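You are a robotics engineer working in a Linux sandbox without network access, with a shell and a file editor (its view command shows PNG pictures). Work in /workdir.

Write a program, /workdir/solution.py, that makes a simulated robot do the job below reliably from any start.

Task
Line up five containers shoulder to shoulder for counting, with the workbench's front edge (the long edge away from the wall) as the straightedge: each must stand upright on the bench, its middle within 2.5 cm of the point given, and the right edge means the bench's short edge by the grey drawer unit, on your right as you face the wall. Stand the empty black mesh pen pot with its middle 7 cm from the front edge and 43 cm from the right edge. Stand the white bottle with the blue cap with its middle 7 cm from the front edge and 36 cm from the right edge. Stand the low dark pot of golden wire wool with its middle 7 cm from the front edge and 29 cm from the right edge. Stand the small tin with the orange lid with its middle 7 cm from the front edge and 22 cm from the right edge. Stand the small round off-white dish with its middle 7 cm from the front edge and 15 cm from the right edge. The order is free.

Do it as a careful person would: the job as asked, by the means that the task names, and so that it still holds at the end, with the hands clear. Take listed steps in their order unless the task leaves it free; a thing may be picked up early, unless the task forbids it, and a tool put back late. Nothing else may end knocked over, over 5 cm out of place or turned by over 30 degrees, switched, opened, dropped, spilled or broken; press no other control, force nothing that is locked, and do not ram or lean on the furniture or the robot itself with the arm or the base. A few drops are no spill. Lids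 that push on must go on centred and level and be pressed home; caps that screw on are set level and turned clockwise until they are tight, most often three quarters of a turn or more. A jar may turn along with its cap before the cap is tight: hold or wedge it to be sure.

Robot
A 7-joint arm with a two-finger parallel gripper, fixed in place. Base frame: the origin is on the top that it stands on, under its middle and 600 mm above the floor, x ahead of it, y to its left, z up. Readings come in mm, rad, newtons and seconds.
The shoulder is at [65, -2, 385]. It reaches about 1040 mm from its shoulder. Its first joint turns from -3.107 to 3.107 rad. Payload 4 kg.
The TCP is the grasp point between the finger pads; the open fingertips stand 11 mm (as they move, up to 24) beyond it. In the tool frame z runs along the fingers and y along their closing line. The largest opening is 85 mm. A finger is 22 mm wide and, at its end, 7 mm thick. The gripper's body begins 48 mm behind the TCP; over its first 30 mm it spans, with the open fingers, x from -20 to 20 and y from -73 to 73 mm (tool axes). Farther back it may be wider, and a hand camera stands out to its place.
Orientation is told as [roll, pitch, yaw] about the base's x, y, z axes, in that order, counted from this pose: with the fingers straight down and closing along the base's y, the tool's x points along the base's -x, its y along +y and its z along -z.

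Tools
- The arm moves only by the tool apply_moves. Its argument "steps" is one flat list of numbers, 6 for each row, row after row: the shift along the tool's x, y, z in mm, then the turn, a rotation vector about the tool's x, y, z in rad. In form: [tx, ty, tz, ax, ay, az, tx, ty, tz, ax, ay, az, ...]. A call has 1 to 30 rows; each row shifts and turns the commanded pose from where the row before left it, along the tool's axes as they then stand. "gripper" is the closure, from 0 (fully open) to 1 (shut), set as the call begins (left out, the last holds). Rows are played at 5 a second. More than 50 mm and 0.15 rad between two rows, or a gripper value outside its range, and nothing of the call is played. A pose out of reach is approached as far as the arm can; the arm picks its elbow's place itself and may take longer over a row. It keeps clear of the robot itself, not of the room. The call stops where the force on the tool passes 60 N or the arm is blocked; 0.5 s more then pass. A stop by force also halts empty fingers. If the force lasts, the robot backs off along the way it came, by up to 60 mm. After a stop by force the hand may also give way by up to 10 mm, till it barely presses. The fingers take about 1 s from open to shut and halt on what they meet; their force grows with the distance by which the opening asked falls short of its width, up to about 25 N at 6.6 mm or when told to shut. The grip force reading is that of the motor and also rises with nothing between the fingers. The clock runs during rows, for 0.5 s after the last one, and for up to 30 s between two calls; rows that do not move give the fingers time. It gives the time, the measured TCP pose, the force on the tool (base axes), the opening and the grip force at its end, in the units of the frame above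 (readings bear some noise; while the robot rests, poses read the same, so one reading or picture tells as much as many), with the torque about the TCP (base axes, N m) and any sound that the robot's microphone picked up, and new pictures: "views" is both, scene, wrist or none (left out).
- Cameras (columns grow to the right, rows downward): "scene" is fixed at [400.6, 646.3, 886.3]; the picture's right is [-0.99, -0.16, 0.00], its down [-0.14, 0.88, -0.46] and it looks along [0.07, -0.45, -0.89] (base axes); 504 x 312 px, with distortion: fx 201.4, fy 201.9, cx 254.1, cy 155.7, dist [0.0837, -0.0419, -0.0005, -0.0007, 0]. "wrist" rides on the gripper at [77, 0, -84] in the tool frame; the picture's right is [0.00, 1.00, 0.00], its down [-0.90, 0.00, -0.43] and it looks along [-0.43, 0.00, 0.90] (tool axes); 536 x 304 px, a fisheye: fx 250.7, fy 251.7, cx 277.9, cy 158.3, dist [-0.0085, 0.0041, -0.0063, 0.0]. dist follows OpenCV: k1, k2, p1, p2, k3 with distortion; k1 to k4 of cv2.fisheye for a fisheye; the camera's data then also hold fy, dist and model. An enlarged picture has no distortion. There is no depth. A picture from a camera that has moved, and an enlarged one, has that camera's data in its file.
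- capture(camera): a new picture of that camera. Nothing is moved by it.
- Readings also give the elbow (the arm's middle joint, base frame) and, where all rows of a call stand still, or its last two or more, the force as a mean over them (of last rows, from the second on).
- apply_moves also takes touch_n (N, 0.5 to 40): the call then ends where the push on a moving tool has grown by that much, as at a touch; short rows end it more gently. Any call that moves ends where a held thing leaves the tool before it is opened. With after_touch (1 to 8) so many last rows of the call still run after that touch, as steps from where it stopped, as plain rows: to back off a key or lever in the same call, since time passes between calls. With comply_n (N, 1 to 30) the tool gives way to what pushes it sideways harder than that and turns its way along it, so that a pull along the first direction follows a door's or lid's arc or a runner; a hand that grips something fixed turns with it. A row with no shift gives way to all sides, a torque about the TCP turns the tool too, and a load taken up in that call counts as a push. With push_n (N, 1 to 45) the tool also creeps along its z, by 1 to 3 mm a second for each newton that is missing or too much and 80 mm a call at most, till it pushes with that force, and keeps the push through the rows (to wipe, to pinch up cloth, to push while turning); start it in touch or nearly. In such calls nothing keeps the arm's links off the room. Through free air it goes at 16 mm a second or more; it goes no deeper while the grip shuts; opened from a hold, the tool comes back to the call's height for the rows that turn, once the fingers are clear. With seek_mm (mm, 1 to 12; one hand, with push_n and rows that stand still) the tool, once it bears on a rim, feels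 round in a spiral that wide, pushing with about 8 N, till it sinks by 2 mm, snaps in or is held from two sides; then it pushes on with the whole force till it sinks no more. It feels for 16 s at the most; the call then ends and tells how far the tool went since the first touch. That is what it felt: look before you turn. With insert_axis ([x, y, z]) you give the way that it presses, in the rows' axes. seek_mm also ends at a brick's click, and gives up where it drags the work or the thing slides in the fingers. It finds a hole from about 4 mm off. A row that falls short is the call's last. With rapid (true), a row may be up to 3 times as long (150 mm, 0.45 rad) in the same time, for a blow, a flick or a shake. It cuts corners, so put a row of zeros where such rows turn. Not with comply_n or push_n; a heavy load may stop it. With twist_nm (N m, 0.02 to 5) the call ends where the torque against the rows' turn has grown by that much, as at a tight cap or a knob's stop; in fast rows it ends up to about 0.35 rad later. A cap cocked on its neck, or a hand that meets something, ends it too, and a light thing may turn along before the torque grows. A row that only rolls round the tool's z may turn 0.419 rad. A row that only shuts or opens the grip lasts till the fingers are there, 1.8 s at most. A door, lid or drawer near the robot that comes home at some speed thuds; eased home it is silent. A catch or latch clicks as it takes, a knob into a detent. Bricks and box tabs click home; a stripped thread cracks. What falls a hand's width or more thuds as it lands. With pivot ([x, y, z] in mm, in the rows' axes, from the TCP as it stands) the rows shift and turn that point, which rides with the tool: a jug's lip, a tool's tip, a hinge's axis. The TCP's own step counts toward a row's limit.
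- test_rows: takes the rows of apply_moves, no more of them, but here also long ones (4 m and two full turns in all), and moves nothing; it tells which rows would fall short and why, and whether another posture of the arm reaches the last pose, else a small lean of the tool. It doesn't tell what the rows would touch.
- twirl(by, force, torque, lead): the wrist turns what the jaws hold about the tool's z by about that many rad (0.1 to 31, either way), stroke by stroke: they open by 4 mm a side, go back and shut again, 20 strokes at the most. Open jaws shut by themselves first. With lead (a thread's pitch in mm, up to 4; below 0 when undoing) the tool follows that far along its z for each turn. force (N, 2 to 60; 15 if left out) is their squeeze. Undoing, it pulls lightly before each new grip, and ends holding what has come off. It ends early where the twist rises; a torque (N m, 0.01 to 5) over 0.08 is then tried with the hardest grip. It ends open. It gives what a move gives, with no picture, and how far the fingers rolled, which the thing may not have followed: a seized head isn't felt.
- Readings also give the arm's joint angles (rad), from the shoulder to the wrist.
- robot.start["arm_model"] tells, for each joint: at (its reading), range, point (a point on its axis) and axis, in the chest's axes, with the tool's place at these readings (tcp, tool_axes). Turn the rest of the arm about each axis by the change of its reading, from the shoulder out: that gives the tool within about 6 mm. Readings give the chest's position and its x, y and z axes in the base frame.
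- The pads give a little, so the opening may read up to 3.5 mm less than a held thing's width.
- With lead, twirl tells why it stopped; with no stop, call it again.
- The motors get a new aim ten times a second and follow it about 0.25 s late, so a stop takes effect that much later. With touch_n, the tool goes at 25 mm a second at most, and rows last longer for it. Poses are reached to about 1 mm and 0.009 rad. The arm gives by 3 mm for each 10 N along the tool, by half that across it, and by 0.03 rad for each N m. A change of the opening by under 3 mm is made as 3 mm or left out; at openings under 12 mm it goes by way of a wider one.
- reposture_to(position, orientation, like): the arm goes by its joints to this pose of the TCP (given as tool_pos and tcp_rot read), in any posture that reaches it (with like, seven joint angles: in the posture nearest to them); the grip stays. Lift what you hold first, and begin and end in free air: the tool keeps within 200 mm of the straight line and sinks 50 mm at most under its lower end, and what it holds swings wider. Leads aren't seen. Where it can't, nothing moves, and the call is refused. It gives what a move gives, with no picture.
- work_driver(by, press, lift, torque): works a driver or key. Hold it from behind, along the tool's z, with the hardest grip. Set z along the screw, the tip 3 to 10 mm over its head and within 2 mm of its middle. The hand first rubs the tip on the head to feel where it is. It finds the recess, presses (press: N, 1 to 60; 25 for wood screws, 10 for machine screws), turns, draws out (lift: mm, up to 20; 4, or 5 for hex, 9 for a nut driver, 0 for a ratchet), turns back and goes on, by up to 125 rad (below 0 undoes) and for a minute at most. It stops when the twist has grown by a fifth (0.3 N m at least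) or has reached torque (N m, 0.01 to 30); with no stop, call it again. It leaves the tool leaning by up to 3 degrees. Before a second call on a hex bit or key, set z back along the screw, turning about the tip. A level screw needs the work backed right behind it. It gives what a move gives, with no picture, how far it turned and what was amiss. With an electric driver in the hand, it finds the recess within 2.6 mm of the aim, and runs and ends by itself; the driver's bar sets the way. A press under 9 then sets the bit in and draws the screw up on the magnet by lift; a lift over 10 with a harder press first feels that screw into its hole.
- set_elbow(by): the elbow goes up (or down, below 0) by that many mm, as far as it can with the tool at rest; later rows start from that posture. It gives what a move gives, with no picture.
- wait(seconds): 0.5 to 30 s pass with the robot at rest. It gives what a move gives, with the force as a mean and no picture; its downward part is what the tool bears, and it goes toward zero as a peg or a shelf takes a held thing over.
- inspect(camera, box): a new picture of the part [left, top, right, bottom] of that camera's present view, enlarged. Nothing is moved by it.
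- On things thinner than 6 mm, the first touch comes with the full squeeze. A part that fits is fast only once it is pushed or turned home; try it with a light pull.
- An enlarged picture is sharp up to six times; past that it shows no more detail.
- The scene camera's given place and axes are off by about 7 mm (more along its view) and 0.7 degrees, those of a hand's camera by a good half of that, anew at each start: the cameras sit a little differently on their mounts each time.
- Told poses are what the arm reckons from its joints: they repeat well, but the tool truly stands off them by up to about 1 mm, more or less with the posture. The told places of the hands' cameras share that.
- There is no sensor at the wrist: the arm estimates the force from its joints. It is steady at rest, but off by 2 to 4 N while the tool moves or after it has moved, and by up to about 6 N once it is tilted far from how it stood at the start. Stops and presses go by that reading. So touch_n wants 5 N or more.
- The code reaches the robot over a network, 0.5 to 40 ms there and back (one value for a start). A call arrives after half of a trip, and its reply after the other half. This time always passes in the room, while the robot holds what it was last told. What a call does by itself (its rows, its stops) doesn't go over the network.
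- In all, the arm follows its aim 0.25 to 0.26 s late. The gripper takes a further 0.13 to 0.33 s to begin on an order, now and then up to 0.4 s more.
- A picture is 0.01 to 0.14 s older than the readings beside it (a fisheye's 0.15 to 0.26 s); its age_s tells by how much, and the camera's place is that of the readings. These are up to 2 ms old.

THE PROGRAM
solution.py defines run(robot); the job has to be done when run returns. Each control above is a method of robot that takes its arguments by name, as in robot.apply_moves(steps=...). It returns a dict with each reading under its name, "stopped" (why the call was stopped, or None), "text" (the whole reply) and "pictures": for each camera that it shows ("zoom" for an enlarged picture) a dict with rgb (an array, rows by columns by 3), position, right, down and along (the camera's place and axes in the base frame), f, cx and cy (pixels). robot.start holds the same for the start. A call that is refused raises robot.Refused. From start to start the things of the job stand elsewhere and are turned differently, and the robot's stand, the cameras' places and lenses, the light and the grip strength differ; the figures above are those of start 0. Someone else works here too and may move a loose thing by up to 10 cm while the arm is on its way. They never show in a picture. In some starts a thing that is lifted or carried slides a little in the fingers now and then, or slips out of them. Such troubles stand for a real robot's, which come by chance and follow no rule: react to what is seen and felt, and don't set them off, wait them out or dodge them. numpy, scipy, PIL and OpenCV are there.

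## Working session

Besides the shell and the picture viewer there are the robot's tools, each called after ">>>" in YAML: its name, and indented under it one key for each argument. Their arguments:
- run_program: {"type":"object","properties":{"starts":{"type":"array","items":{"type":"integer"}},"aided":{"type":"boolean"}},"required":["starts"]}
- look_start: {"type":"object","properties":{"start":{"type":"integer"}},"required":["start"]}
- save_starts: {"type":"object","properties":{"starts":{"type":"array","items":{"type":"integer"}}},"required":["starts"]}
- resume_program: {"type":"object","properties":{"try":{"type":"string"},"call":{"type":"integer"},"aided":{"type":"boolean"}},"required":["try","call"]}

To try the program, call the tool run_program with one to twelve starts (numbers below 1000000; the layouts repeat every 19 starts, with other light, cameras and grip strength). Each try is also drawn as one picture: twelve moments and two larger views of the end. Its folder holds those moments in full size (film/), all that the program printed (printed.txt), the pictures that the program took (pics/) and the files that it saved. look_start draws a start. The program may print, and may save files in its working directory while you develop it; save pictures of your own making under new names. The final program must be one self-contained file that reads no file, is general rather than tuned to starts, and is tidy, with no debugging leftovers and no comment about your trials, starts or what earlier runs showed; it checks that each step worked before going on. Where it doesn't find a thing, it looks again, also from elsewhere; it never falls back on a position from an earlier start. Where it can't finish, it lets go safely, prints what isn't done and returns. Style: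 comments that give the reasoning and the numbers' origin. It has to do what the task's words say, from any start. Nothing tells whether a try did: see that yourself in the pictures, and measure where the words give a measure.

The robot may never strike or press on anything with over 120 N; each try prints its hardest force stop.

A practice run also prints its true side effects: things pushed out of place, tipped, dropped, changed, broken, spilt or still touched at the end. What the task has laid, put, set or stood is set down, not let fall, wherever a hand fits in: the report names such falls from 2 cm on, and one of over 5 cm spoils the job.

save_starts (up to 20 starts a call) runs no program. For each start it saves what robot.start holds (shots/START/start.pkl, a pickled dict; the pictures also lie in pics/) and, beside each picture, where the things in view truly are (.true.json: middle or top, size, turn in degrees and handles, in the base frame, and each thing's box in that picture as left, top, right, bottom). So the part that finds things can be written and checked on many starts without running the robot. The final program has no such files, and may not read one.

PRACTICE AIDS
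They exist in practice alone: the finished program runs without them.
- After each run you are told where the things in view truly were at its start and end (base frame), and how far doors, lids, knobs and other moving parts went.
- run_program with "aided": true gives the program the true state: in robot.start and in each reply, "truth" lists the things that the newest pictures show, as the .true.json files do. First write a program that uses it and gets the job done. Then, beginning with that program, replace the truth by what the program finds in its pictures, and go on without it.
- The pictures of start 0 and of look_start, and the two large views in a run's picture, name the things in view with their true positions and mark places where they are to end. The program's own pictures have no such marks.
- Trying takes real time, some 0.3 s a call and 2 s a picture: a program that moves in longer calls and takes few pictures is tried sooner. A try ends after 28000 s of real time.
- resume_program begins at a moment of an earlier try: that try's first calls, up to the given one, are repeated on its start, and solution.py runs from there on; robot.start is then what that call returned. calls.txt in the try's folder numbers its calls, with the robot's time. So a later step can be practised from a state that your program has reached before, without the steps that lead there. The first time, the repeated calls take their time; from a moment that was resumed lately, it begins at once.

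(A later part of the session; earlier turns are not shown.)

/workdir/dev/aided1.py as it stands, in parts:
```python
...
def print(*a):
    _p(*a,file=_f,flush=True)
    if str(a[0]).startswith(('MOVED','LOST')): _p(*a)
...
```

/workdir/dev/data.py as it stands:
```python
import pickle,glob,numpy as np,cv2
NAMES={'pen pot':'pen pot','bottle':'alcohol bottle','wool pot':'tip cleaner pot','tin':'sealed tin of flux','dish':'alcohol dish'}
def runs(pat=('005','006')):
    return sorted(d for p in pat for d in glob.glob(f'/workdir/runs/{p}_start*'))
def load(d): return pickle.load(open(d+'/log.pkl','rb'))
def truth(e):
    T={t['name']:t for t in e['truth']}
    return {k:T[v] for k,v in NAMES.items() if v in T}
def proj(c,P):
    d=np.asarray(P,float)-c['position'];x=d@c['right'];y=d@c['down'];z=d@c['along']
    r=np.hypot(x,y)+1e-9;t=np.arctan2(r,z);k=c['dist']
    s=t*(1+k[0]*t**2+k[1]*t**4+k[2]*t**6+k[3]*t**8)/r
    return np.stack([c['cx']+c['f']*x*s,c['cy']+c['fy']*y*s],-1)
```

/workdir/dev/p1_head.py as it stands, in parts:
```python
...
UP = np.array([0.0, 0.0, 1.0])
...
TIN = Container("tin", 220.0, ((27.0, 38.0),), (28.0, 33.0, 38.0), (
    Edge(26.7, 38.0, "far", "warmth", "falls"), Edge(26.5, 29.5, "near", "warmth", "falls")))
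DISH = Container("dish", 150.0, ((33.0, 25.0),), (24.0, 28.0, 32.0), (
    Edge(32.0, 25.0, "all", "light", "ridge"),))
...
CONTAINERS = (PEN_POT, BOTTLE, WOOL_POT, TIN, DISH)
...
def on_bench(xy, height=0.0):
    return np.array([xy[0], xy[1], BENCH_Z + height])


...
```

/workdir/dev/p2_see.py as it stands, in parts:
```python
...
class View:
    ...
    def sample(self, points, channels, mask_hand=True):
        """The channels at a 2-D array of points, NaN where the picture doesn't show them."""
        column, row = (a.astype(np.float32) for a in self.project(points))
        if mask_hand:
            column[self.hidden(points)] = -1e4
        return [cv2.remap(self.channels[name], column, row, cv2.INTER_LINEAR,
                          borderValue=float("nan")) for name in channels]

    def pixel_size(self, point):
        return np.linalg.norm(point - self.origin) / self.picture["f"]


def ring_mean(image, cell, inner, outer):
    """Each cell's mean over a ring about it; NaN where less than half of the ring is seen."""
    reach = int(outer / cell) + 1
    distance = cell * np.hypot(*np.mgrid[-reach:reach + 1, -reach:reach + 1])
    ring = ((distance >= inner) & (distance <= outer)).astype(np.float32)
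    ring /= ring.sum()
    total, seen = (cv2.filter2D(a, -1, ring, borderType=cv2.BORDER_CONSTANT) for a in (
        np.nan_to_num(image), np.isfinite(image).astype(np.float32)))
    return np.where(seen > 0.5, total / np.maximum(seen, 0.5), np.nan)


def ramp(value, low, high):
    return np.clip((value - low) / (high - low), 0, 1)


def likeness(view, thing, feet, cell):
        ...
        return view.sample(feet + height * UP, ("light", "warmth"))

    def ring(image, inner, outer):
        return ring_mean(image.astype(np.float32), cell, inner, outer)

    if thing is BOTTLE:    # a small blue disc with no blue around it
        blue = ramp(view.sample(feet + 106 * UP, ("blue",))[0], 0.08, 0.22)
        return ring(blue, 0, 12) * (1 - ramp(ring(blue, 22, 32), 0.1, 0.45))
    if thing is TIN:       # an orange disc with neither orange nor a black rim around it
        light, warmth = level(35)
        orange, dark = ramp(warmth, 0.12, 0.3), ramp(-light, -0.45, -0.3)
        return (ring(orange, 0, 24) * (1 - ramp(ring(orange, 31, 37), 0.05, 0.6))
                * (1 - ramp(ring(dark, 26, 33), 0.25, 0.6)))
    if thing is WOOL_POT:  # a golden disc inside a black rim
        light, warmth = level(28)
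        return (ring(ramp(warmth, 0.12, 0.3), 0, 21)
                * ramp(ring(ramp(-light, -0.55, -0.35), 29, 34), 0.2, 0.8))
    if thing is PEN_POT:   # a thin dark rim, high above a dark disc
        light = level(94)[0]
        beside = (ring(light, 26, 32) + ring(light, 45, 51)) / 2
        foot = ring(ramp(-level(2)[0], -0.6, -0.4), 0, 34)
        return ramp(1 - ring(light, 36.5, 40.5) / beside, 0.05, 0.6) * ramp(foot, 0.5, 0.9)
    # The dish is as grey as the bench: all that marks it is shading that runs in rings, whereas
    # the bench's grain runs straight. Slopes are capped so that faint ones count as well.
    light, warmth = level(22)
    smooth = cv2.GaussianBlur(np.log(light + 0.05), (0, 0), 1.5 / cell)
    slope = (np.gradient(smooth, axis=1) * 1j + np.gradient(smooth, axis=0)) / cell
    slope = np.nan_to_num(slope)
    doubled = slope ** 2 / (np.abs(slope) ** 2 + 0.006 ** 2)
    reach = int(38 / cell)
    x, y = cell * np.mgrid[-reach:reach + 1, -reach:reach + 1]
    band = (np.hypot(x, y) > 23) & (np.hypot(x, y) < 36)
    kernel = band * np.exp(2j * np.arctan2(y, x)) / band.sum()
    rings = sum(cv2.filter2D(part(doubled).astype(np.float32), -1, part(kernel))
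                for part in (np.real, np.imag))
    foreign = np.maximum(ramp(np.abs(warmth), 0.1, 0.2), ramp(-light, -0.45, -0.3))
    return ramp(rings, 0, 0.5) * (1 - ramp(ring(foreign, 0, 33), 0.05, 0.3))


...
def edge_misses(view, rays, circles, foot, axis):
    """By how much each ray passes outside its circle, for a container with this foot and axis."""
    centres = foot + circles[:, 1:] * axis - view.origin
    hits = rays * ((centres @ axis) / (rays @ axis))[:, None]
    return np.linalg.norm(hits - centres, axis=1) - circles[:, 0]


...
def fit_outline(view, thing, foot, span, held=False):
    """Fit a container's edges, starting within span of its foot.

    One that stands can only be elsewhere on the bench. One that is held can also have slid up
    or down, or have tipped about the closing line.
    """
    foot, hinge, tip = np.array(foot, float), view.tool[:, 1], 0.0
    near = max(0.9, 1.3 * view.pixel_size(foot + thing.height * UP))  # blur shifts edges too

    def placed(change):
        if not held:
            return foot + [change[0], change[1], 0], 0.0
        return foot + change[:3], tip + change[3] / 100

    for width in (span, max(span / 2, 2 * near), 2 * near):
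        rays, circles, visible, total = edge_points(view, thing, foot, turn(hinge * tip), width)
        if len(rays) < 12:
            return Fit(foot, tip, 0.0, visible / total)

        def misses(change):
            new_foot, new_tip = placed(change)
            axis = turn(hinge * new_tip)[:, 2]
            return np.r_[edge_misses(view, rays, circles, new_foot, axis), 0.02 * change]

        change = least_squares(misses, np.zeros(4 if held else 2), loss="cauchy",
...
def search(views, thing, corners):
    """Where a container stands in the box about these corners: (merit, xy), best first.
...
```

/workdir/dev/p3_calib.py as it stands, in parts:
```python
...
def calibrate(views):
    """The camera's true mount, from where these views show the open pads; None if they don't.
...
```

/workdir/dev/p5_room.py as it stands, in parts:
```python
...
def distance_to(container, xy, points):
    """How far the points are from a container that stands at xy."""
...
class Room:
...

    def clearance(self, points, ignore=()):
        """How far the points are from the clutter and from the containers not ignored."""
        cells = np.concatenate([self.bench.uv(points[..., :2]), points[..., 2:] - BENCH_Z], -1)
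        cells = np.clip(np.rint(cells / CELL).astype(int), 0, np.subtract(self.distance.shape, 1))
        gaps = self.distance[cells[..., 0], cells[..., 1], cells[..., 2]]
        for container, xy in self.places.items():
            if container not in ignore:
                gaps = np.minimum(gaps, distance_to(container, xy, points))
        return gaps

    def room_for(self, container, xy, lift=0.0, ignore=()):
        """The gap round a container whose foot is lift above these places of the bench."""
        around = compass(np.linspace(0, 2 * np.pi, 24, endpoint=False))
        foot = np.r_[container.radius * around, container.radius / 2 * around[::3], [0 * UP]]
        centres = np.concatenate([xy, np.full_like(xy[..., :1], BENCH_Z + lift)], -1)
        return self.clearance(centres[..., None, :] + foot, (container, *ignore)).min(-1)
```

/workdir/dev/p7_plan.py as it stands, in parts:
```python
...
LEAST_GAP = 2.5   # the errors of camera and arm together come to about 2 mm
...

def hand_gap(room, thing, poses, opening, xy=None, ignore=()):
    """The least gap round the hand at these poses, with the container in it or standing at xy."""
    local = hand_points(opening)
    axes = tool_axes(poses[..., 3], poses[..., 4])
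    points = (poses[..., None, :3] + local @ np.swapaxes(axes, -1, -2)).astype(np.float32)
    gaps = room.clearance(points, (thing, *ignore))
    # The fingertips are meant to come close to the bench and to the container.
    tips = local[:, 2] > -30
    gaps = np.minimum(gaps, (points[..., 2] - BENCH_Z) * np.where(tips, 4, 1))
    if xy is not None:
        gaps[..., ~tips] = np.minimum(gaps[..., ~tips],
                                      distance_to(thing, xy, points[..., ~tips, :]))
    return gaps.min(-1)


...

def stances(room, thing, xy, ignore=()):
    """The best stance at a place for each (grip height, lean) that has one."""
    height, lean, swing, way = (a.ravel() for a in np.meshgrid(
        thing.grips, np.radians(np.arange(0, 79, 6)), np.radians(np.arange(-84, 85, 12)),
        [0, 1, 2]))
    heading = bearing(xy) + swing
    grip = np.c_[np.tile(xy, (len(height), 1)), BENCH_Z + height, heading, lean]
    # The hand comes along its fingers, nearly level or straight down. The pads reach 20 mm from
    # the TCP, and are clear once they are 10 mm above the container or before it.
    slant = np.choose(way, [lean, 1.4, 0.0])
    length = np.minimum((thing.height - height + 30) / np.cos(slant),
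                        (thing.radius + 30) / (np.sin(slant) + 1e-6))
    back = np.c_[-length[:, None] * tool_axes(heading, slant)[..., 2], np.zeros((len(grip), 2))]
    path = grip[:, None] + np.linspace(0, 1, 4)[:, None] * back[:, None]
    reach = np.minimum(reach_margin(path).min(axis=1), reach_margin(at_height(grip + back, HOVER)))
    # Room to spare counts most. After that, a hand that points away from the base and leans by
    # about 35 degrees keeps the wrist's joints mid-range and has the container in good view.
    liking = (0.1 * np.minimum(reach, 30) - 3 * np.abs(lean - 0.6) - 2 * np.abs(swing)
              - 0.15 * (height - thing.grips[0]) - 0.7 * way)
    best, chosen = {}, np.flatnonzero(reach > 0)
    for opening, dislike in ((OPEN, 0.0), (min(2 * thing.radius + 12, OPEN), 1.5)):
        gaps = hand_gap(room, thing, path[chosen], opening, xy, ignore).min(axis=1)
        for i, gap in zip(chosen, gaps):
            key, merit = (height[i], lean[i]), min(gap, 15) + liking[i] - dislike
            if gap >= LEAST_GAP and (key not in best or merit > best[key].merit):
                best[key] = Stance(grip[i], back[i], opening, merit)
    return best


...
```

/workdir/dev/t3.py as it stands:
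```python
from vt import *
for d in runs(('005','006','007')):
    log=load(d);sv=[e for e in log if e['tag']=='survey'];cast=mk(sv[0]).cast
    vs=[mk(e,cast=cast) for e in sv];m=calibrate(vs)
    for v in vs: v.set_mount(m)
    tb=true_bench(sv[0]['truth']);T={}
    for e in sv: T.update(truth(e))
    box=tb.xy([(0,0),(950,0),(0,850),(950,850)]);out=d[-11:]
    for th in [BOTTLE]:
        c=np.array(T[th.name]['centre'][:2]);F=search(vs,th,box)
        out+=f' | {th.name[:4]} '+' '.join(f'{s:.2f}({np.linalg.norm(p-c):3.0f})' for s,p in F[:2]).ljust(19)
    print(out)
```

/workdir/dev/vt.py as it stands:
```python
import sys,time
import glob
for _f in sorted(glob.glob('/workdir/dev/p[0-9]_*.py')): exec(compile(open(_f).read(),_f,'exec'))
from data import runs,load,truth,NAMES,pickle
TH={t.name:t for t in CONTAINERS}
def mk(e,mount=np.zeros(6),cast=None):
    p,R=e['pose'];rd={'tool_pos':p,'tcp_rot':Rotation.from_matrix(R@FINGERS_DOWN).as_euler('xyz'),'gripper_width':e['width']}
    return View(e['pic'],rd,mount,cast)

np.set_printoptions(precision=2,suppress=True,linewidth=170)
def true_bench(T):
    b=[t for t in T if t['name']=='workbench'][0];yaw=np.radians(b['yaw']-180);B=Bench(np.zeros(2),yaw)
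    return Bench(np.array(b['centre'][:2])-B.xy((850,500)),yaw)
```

```bash
cd /workdir/dev; python - <<'EOF'
s=open('p2_see.py').read()
a=s.index("def ring_mean");b=s.index("def ramp")
s=s[:a]+'''def ring_mean(image, cell, inner, outer, fold=0):
    """Each cell's mean over a ring about it; NaN where less than half of the ring is seen.

    With a fold it gives, as a complex number, the part that repeats so often round the ring.
    """
    def summed(values, kernel):
        return cv2.filter2D(values.astype(np.float32), -1, kernel, borderType=cv2.BORDER_CONSTANT)

    reach = int(outer / cell) + 1
    x, y = cell * np.mgrid[-reach:reach + 1, -reach:reach + 1]
    ring = (np.hypot(x, y) >= inner) & (np.hypot(x, y) <= outer)
    ring, phase, values = ring / ring.sum(), fold * np.arctan2(y, x), np.nan_to_num(image)
    total, seen = summed(values, ring * np.cos(phase)), summed(np.isfinite(image), ring)
    if fold:
        total = total - 1j * summed(values, ring * np.sin(phase))
    return np.where(seen > 0.5, total / np.maximum(seen, 0.5), np.nan)


'''+s[b:]
s=s.replace('''    def ring(image, inner, outer):
        return ring_mean(image.astype(np.float32), cell, inner, outer)
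''','''    def ring(image, inner, outer, fold=0):
        return ring_mean(image, cell, inner, outer, fold)
''')
s=s.replace('''    if thing is TIN:       # an orange disc with neither orange nor a black rim around it
''','''    if thing is TIN:       # an orange disc with no corners, and no orange or black around it
''')
s=s.replace('''        return (ring(orange, 0, 24) * (1 - ramp(ring(orange, 31, 37), 0.05, 0.6))
''','''        corners = ndimage.maximum_filter(np.nan_to_num(np.abs(ring(orange, 22, 36, 4))), 3)
        return (ring(orange, 0, 24) * (1 - ramp(corners, 0.06, 0.14))
                * (1 - ramp(ring(orange, 31, 37), 0.05, 0.6))
''')
a=s.index("    slope = np.nan_to_num(slope)");b=s.index("    foreign =")
s=s[:a]+'''    doubled = slope ** 2 * (1 / (np.abs(slope) ** 2 + 0.006 ** 2))
    rings = np.real(ring(doubled.real, 23, 36, 2) + 1j * ring(doubled.imag, 23, 36, 2))
'''+s[b:]
s=s.replace("    slope = (np.gradient(smooth, axis=1) * 1j + np.gradient(smooth, axis=0)) / cell","    slope = (np.gradient(smooth, axis=0) + 1j * np.gradient(smooth, axis=1)) / cell")
s=s.replace('''            return np.r_[edge_misses(view, rays, circles, new_foot, axis), 0.02 * change]
''','''            # A rim alone tells little about the tip, which is seldom more than a few degrees.
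            return np.r_[edge_misses(view, rays, circles, new_foot, axis), 0.02 * change[:3],
                         30 * new_tip]
''')
open('p2_see.py','w').write(s)
s=open('p7_plan.py').read()
s=s.replace('''        gaps[..., ~tips] = np.minimum(gaps[..., ~tips],
                                      distance_to(thing, xy, points[..., ~tips, :]))
''','''        own = distance_to(thing, xy, points[..., ~tips, :])  # well known: a little air will do
        gaps[..., ~tips] = np.minimum(gaps[..., ~tips], 3 * own - 2 * LEAST_GAP)
''')
s=s.replace("xy=None, ignore=()):","xy=None):").replace("(thing, *ignore))","(thing,))").replace("def stances(room, thing, xy, ignore=()):","def stances(room, thing, xy):").replace("opening, xy, ignore)","opening, xy)").replace("room.clearance(points, (thing,))","room.clearance(points, thing)")
open('p7_plan.py','w').write(s)
s=open('p5_room.py').read()
s=s.replace("def clearance(self, points, ignore=()):","def clearance(self, points, but):").replace("from the containers not ignored","from all containers but one").replace("if container not in ignore:","if container is not but:").replace("lift=0.0, ignore=()):","lift=0.0):").replace("(container, *ignore))","container)")
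open('p5_room.py','w').write(s)
EOF
sed -i 's/for th in \[BOTTLE\]:/for th in CONTAINERS:/' t3.py; python t3.py | cut -c1-150 | sed -n '1~2p'
cat > t9.py <<'EOF'
from vt import *
import collections
inv={v:k for k,v in NAMES.items()};R=collections.defaultdict(list);F=collections.defaultdict(list)
for d in runs(('005','006')):
    if d.endswith('start1'): continue
    log=load(d);sv=[e for e in log if e['tag']=='survey'];cast=mk(sv[0]).cast
    m=calibrate([mk(e,cast=cast) for e in sv]);T={}
    for e in log:
        T.update(truth(e))
        if e['tag'] in ('over','look','at','released','placed','final','survey'):
            v=mk(e,m,cast)
            for th in CONTAINERS:
                if th.name not in T or T[th.name]['tilt']>5: continue
                c=np.array(T[th.name]['centre'][:2]);S=search([v],th,[c-130,c+130])
                own=e['tag']=='final' or (e['name'] and inv[e['name']]==th.name)
                if own: R[th.name,e['tag']].append(max([s for s,p in S if np.linalg.norm(p-c)<6],default=0))
                F[th.name]+=[(round(s,2),int(np.linalg.norm(p-c)),d[-7:],e['tag']) for s,p in S if np.linalg.norm(p-c)>20]
for k in sorted(R): print(k,np.sort(R[k])[[0,1,2,len(R[k])//2]])
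for k in F: print(k,sorted(F[k])[::-1][:5])
EOF
python t9.py
```

```text
/005_start0 | pen  0.72(  3) 0.11(513) | bott 1.00(  1) 0.13(684) | wool 0.93(  1) 0.32(591) | tin 0.99(  6) 0.48(296) | dish 0.92(  6) 0.72(355)
/006_start1 | pen  0.62(  1) 0.12(589) | bott 1.00(  1) 0.23(888) | wool 0.88(  1) 0.16(600) | tin 0.98( 10) 0.40(327) | dish 0.99(  1) 0.59(516)
006_start11 | pen  0.70(  1) 0.16(539) | bott 1.00(  1) 0.22(867) | wool 0.88(  3) 0.29(615) | tin 0.96(  2) 0.37(364) | dish 1.00(  1) 0.70(562)
006_start14 | pen  0.59(  4) 0.10(548) | bott 0.97(  2) 0.16(560) | wool 0.94(  2) 0.25(591) | tin 0.98(  4) 0.35(405) | dish 0.94(  7) 0.52(390)
006_start17 | pen  0.71(  3) 0.13(580) | bott 1.00(  1) 0.14(501) | wool 0.99(  4) 0.30(592) | tin 1.00(  1) 0.45(147) | dish 0.95(  3) 0.66(336)
/006_start2 | pen  0.59(  3) 0.13(569) | bott 1.00(  2) 0.09(694) | wool 0.92(  3) 0.21(596) | tin 1.00(  3) 0.44(386) | dish 1.00(  5) 0.51(405)
/006_start6 | pen  0.68(  1) 0.06(616) | bott 0.97(  1) 0.14(532) | wool 0.99(  5) 0.19(571) | tin 0.99(  4) 0.41(359) | dish 1.00(  1) 0.46(351)
007_start12 | pen  0.79(  4) 0.11(585) | bott 0.96(  2) 0.08(551) | wool 0.99(  2) 0.26(594) | tin 1.00(  1) 0.46(394) | dish 1.00(  1) 0.60(441)
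/007_start5 | pen  0.71(  3) 0.07(583) | bott 1.00(  1) 0.08(483) | wool 0.99(  1) 0.16(594) | tin 1.00(  1) 0.25(253) | dish 1.00(  1) 0.67(528)
/007_start8 | pen  0.81(  0) 0.06(550) | bott 1.00(  1) 0.08(601) | wool 0.99(  1) 0.19(591) | tin 1.00(  1) 0.39(307) | dish 1.00(  1) 0.50(380)
('bottle', 'at') [0.78 0.98 0.99 1.  ]
('bottle', 'final') [0.99 0.99 1.   1.  ]
('bottle', 'look') [0.96 1.   1.   1.  ]
('bottle', 'over') [0.92 0.94 0.94 0.97]
('bottle', 'placed') [0.97 0.99 1.   1.  ]
('bottle', 'released') [0.79 1.   1.   1.  ]
('dish', 'at') [0.   0.81 0.95 0.98]
('dish', 'final') [0 0 0 0]
('dish', 'look') [0.94 1.   1.   1.  ]
('dish', 'over') [1. 1. 1. 1.]
('dish', 'placed') [1. 1. 1. 1.]
('dish', 'released') [0.98 0.98 1.   1.  ]
('pen pot', 'at') [0.   0.   0.   0.21]
('pen pot', 'final') [0.   0.   0.53 0.63]
('pen pot', 'look') [0.57 0.64 0.67 0.77]
('pen pot', 'over') [0.7  0.72 0.73 0.75]
('pen pot', 'placed') [0.58 0.59 0.61 0.71]
('pen pot', 'released') [0. 0. 0. 0.]
('tin', 'at') [0.85 0.97 0.98 1.  ]
('tin', 'final') [0.8  0.85 0.91 0.95]
('tin', 'look') [0.61 0.98 1.   1.  ]
('tin', 'over') [0. 1. 1. 1.]
('tin', 'placed') [0.9  0.91 1.   1.  ]
('tin', 'released') [0.96 0.98 0.98 0.98]
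('wool pot', 'at') [0.74 0.84 0.85 0.88]
('wool pot', 'final') [0.79 0.8  0.86 0.93]
('wool pot', 'look') [0.97 0.98 0.99 0.99]
('wool pot', 'over') [0.98 0.98 0.98 0.99]
('wool pot', 'placed') [0.54 0.73 0.77 0.99]
('wool pot', 'released') [0.78 0.8  0.82 0.83]
pen pot [(np.float64(0.09), 191, '_start4', 'survey'), (np.float64(0.08), 164, '_start0', 'survey'), (np.float64(0.07), 222, 'start14', 'survey'), (np.float64(0.07), 197, 'start15', 'survey'), (np.float64(0.07), 188, '_start0', 'survey')]
bottle [(np.float64(0.0), 230, 'start17', 'placed'), (np.float64(0.0), 175, 'start15', 'placed'), (np.float64(0.0), 173, 'start17', 'placed'), (np.float64(0.0), 173, '_start6', 'placed'), (np.float64(0.0), 172, '_start2', 'placed')]
wool pot [(np.float64(0.1), 34, 'start10', 'over'), (np.float64(0.08), 59, '_start4', 'released'), (np.float64(0.08), 39, '_start0', 'look'), (np.float64(0.08), 33, 'start13', 'over'), (np.float64(0.08), 31, '_start7', 'over')]
tin [(np.float64(0.71), 189, '_start7', 'over'), (np.float64(0.7), 209, '_start6', 'over'), (np.float64(0.69), 122, 'start17', 'survey'), (np.float64(0.68), 212, '_start6', 'over'), (np.float64(0.67), 211, '_start6', 'look')]
dish [(np.float64(0.78), 44, '_start7', 'survey'), (np.float64(0.78), 36, 'start18', 'survey'), (np.float64(0.76), 43, 'start11', 'survey'), (np.float64(0.75), 211, '_start7', 'survey'), (np.float64(0.74), 35, 'start10', 'survey')]
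```

```bash
cd /workdir/dev; cat > t10.py <<'EOF'
from vt import *
import collections
inv={v:k for k,v in NAMES.items()};A=collections.defaultdict(list)
def feats(v,th,p):
    cell=2.;x,y=np.meshgrid(np.arange(-50,51,2.)+p[0],np.arange(-50,51,2.)+p[1],indexing='ij');feet=np.stack([x,y,np.full_like(x,160)],-1)
    ring=lambda im,a,b,f=0: ring_mean(im,cell,a,b,f)[25,25]
    f=fit_outline(v,th,on_bench(p),4)
    if th is TIN:
        l,w=v.sample(feet+35*UP,('light','warmth'));o=ramp(w,.12,.3)
        sp=np.abs(l-cv2.GaussianBlur(l,(0,0),2.5))/l
        return [abs(ring(o,22,36,4)),ring(sp,0,18),f.support,f.visible,v.pixel_size(on_bench(p))]
    l,w=v.sample(feet+22*UP,('light','warmth'))
    sm=cv2.GaussianBlur(np.log(l+.05),(0,0),.75);sl=np.nan_to_num((np.gradient(sm,axis=0)+1j*np.gradient(sm,axis=1))/cell);db=sl**2/(abs(sl)**2+.006**2)
    return [np.real(ring(db.real,23,36,2)+1j*ring(db.imag,23,36,2)),0,f.support,f.visible,v.pixel_size(on_bench(p))]
for d in runs(('006','007')):
    if d.endswith('start1'): continue
    log=load(d);sv=[e for e in log if e['tag']=='survey'];cast=mk(sv[0]).cast
    m=calibrate([mk(e,cast=cast) for e in sv]);T={}
    for e in log:
        T.update(truth(e))
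        if e['tag'] in ('over','look','placed','survey'):
            v=mk(e,m,cast)
            for th in (TIN,DISH):
                if th.name not in T or T[th.name]['tilt']>5: continue
                c=np.array(T[th.name]['centre'][:2]);S=search([v],th,[c-200,c+200])
                for s,p in S:
                    er=np.linalg.norm(p-c)
                    if s>.3 and (er<12 or er>25): A[th.name,er<12].append([s]+feats(v,th,p))
for k in sorted(A): print(k,len(A[k]));print(np.nanpercentile(np.array(A[k]),[0,5,25,50,75,95,100],axis=0).T.round(3).tolist())
EOF
python t10.py 2>&1 | sed 's/\], \[/\n/g'
```

```text
('dish', np.False_) 342
[[0.301, 0.312, 0.351, 0.405, 0.501, 0.649, 0.79
-0.002, 0.108, 0.18, 0.237, 0.349, 0.532, 0.612
0.0, 0.0, 0.0, 0.0, 0.0, 0.0, 0.0
0.292, 0.403, 0.5, 0.564, 0.625, 0.722, 0.85
0.514, 0.569, 0.67, 1.0, 1.0, 1.0, 1.0
0.92, 1.307, 1.638, 1.974, 2.187, 2.809, 3.369]]
('dish', np.True_) 134
[[0.347, 0.72, 0.932, 0.996, 1.0, 1.0, 1.0
0.224, 0.379, 0.538, 0.61, 0.643, 0.683, 0.752
0.0, 0.0, 0.0, 0.0, 0.0, 0.0, 0.0
0.347, 0.806, 0.958, 1.0, 1.0, 1.0, 1.0
0.5, 0.661, 1.0, 1.0, 1.0, 1.0, 1.0
0.847, 0.891, 1.265, 1.701, 2.132, 2.782, 3.229]]
('tin', np.False_) 118
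[[0.303, 0.338, 0.382, 0.442, 0.521, 0.673, 0.856
0.004, 0.008, 0.015, 0.027, 0.035, 0.091, 0.107
0.029, 0.042, 0.062, 0.092, 0.118, 0.153, 0.202
0.375, 0.507, 0.685, 0.776, 0.847, 0.947, 1.0
0.361, 0.608, 0.979, 1.0, 1.0, 1.0, 1.0
0.851, 0.92, 1.169, 1.651, 2.258, 2.449, 3.269]]
('tin', np.True_) 166
[[0.379, 0.582, 0.804, 0.988, 0.999, 0.999, 0.999
0.004, 0.008, 0.013, 0.015, 0.019, 0.029, 0.077
0.003, 0.005, 0.006, 0.008, 0.01, 0.016, 0.102
0.5, 0.597, 0.823, 1.0, 1.0, 1.0, 1.0
0.403, 0.642, 1.0, 1.0, 1.0, 1.0, 1.0
0.863, 0.915, 1.235, 1.659, 1.985, 2.573, 2.852]]
```

```bash
cd /workdir/dev; python - <<'EOF'
s=open('p2_see.py').read()
s=s.replace("# an orange disc with no corners, and no orange or black around it","# a plain orange disc, with neither orange nor a black rim around it")
s=s.replace('''        corners = ndimage.maximum_filter(np.nan_to_num(np.abs(ring(orange, 22, 36, 4))), 3)
        return (ring(orange, 0, 24) * (1 - ramp(corners, 0.06, 0.14))
''','''        speckle = np.abs(light - cv2.GaussianBlur(light, (0, 0), 5 / cell)) / (light + 0.01)
        return (ring(orange, 0, 24) * (1 - ramp(ring(speckle, 0, 16), 0.025, 0.06))
''')
s=s.replace("    doubled = slope ** 2 * (1 / (np.abs(slope) ** 2 + 0.006 ** 2))","    doubled = np.nan_to_num(slope) ** 2 / np.nan_to_num(np.abs(slope) ** 2 + 0.006 ** 2, nan=1)")
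s=s.replace("return ramp(rings, 0, 0.5) *","return ramp(rings, 0.1, 0.5) *")
s=s.replace("beside, 0.05, 0.6) * ramp(foot","beside, 0.05, 0.45) * ramp(foot")
s=s.replace('''    near = max(0.9, 1.3 * view.pixel_size(foot + thing.height * UP))  # blur shifts edges too
''','''    # An edge is found to 0.8 pixels, but blur moves a step by another half, unlike a ridge.
    pixels = 0.8 if thing.edges[0].kind == "ridge" else 1.3
    near = max(0.9, pixels * view.pixel_size(foot + thing.height * UP))
''')
s=s.replace("    for width in (span, max(span / 2, 2 * near), 2 * near):","    for width in (span, max(span / 2, 3 * near), 3 * near):")
open('p2_see.py','w').write(s)
EOF
python t3.py | cut -c1-150 | sed -n '2~2p'; python t9.py 2>&1 | sed 's/np.float64//g'
```

```text
/005_start4 | pen  0.75(  1) 0.12(596) | bott 1.00(  1) 0.17(589) | wool 0.87(  2) 0.37(595) | tin 0.93(  2) 0.22(421) | dish 0.99(  2) 0.33(387)
006_start10 | pen  0.88(  3) 0.22(619) | bott 1.00(  2) 0.11(919) | wool 0.93(  3) 0.28(619) | tin 0.99(  4)           | dish 0.98(  2) 0.44(436)
006_start13 | pen  0.89(  1) 0.16(581) | bott 1.00(  1) 0.11(680) | wool 0.84(  2) 0.26(596) | tin 0.99(  3) 0.16(391) | dish 0.94(  1) 0.32(479)
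006_start15 | pen  0.61(  2) 0.16(526) | bott 0.99(  6) 0.16(713) | wool 0.83(  4) 0.23(622) | tin 0.87(  9) 0.47(310) | dish 0.98(  8) 0.23(712)
006_start18 | pen  0.67(  3) 0.08(590) | bott 0.86(  4) 0.08(656) | wool 0.92(  3) 0.11(593) | tin 0.98( 11) 0.40(350) | dish 0.86(  2) 0.33(332)
/006_start3 | pen  0.79(  2) 0.12(584) | bott 1.00(  3) 0.20(587) | wool 0.78(  3) 0.17(593) | tin 0.99(  5) 0.35(324) | dish 0.97(  3) 0.37(323)
/006_start7 | pen  0.89(  1) 0.21(589) | bott 1.00(  1) 0.12(939) | wool 0.80(  1) 0.18(668) | tin 0.98(  1) 0.47(294) | dish 0.86(  4) 0.27(606)
007_start16 | pen  0.83(  2) 0.14(522) | bott 1.00(  3) 0.08(455) | wool 0.99(  1) 0.17(595) | tin 0.96(  1) 0.22(404) | dish 0.90(  1) 0.30(467)
/007_start7 | pen  0.94(  1) 0.12(602) | bott 1.00(  1) 0.09(676) | wool 0.99(  2) 0.23(603) | tin 1.00(  2) 0.13(309) | dish 0.91(  1) 0.28(424)
/007_start9 | pen  0.95(  1) 0.12(583) | bott 1.00(  1) 0.06(635) | wool 0.99(  1) 0.26(598) | tin 1.00(  1)           | dish 0.94(  1) 0.35(444)
('bottle', 'at') [0.79 0.98 0.99 1.  ]
('bottle', 'final') [0.99 1.   1.   1.  ]
('bottle', 'look') [0.96 1.   1.   1.  ]
('bottle', 'over') [0.92 0.93 0.94 0.96]
('bottle', 'placed') [0.97 0.99 0.99 1.  ]
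('bottle', 'released') [0.81 1.   1.   1.  ]
('dish', 'at') [0.   0.78 0.86 0.92]
('dish', 'final') [0 0 0 0]
('dish', 'look') [0.93 0.99 1.   1.  ]
('dish', 'over') [0.97 0.97 0.99 1.  ]
('dish', 'placed') [0.97 1.   1.   1.  ]
('dish', 'released') [0.83 0.85 0.88 0.94]
('pen pot', 'at') [0.   0.   0.   0.26]
('pen pot', 'final') [0.   0.   0.72 0.82]
('pen pot', 'look') [0.7  0.77 0.82 0.91]
('pen pot', 'over') [0.84 0.9  0.9  0.93]
('pen pot', 'placed') [0.75 0.81 0.82 0.86]
('pen pot', 'released') [0. 0. 0. 0.]
('tin', 'at') [0.85 0.85 0.86 0.91]
('tin', 'final') [0.78 0.85 0.9  0.94]
('tin', 'look') [0.64 0.98 1.   1.  ]
('tin', 'over') [0. 1. 1. 1.]
('tin', 'placed') [0.9  0.93 1.   1.  ]
('tin', 'released') [0.76 0.89 0.9  0.92]
('wool pot', 'at') [0.74 0.84 0.85 0.91]
('wool pot', 'final') [0.85 0.88 0.89 0.94]
('wool pot', 'look') [0.97 0.98 0.99 0.99]
('wool pot', 'over') [0.98 0.98 0.98 0.99]
('wool pot', 'placed') [0.56 0.96 0.96 0.99]
('wool pot', 'released') [0.78 0.8  0.82 0.83]
pen pot [((0.13), 190, '_start4', 'survey'), ((0.11), 197, 'start15', 'survey'), ((0.11), 163, '_start0', 'survey'), ((0.1), 187, '_start0', 'survey'), ((0.09), 221, 'start14', 'survey')]
bottle [((0.0), 230, 'start17', 'placed'), ((0.0), 175, 'start15', 'placed'), ((0.0), 173, 'start17', 'placed'), ((0.0), 173, '_start6', 'placed'), ((0.0), 172, '_start2', 'placed')]
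wool pot [((0.11), 32, '_start7', 'over'), ((0.11), 31, 'start13', 'over'), ((0.1), 34, 'start10', 'over'), ((0.08), 39, '_start0', 'look'), ((0.07), 59, '_start4', 'released')]
tin [((0.17), 127, 'start17', 'survey'), ((0.16), 146, 'start17', 'survey'), ((0.06), 179, 'start14', 'survey'), ((0.0), 154, 'start17', 'survey'), ((0.0), 48, '_start4', 'survey')]
dish [((0.64), 35, 'start10', 'survey'), ((0.61), 37, 'start18', 'survey'), ((0.61), 34, 'start17', 'survey'), ((0.59), 36, 'start18', 'over'), ((0.57), 44, '_start7', 'survey')]
```

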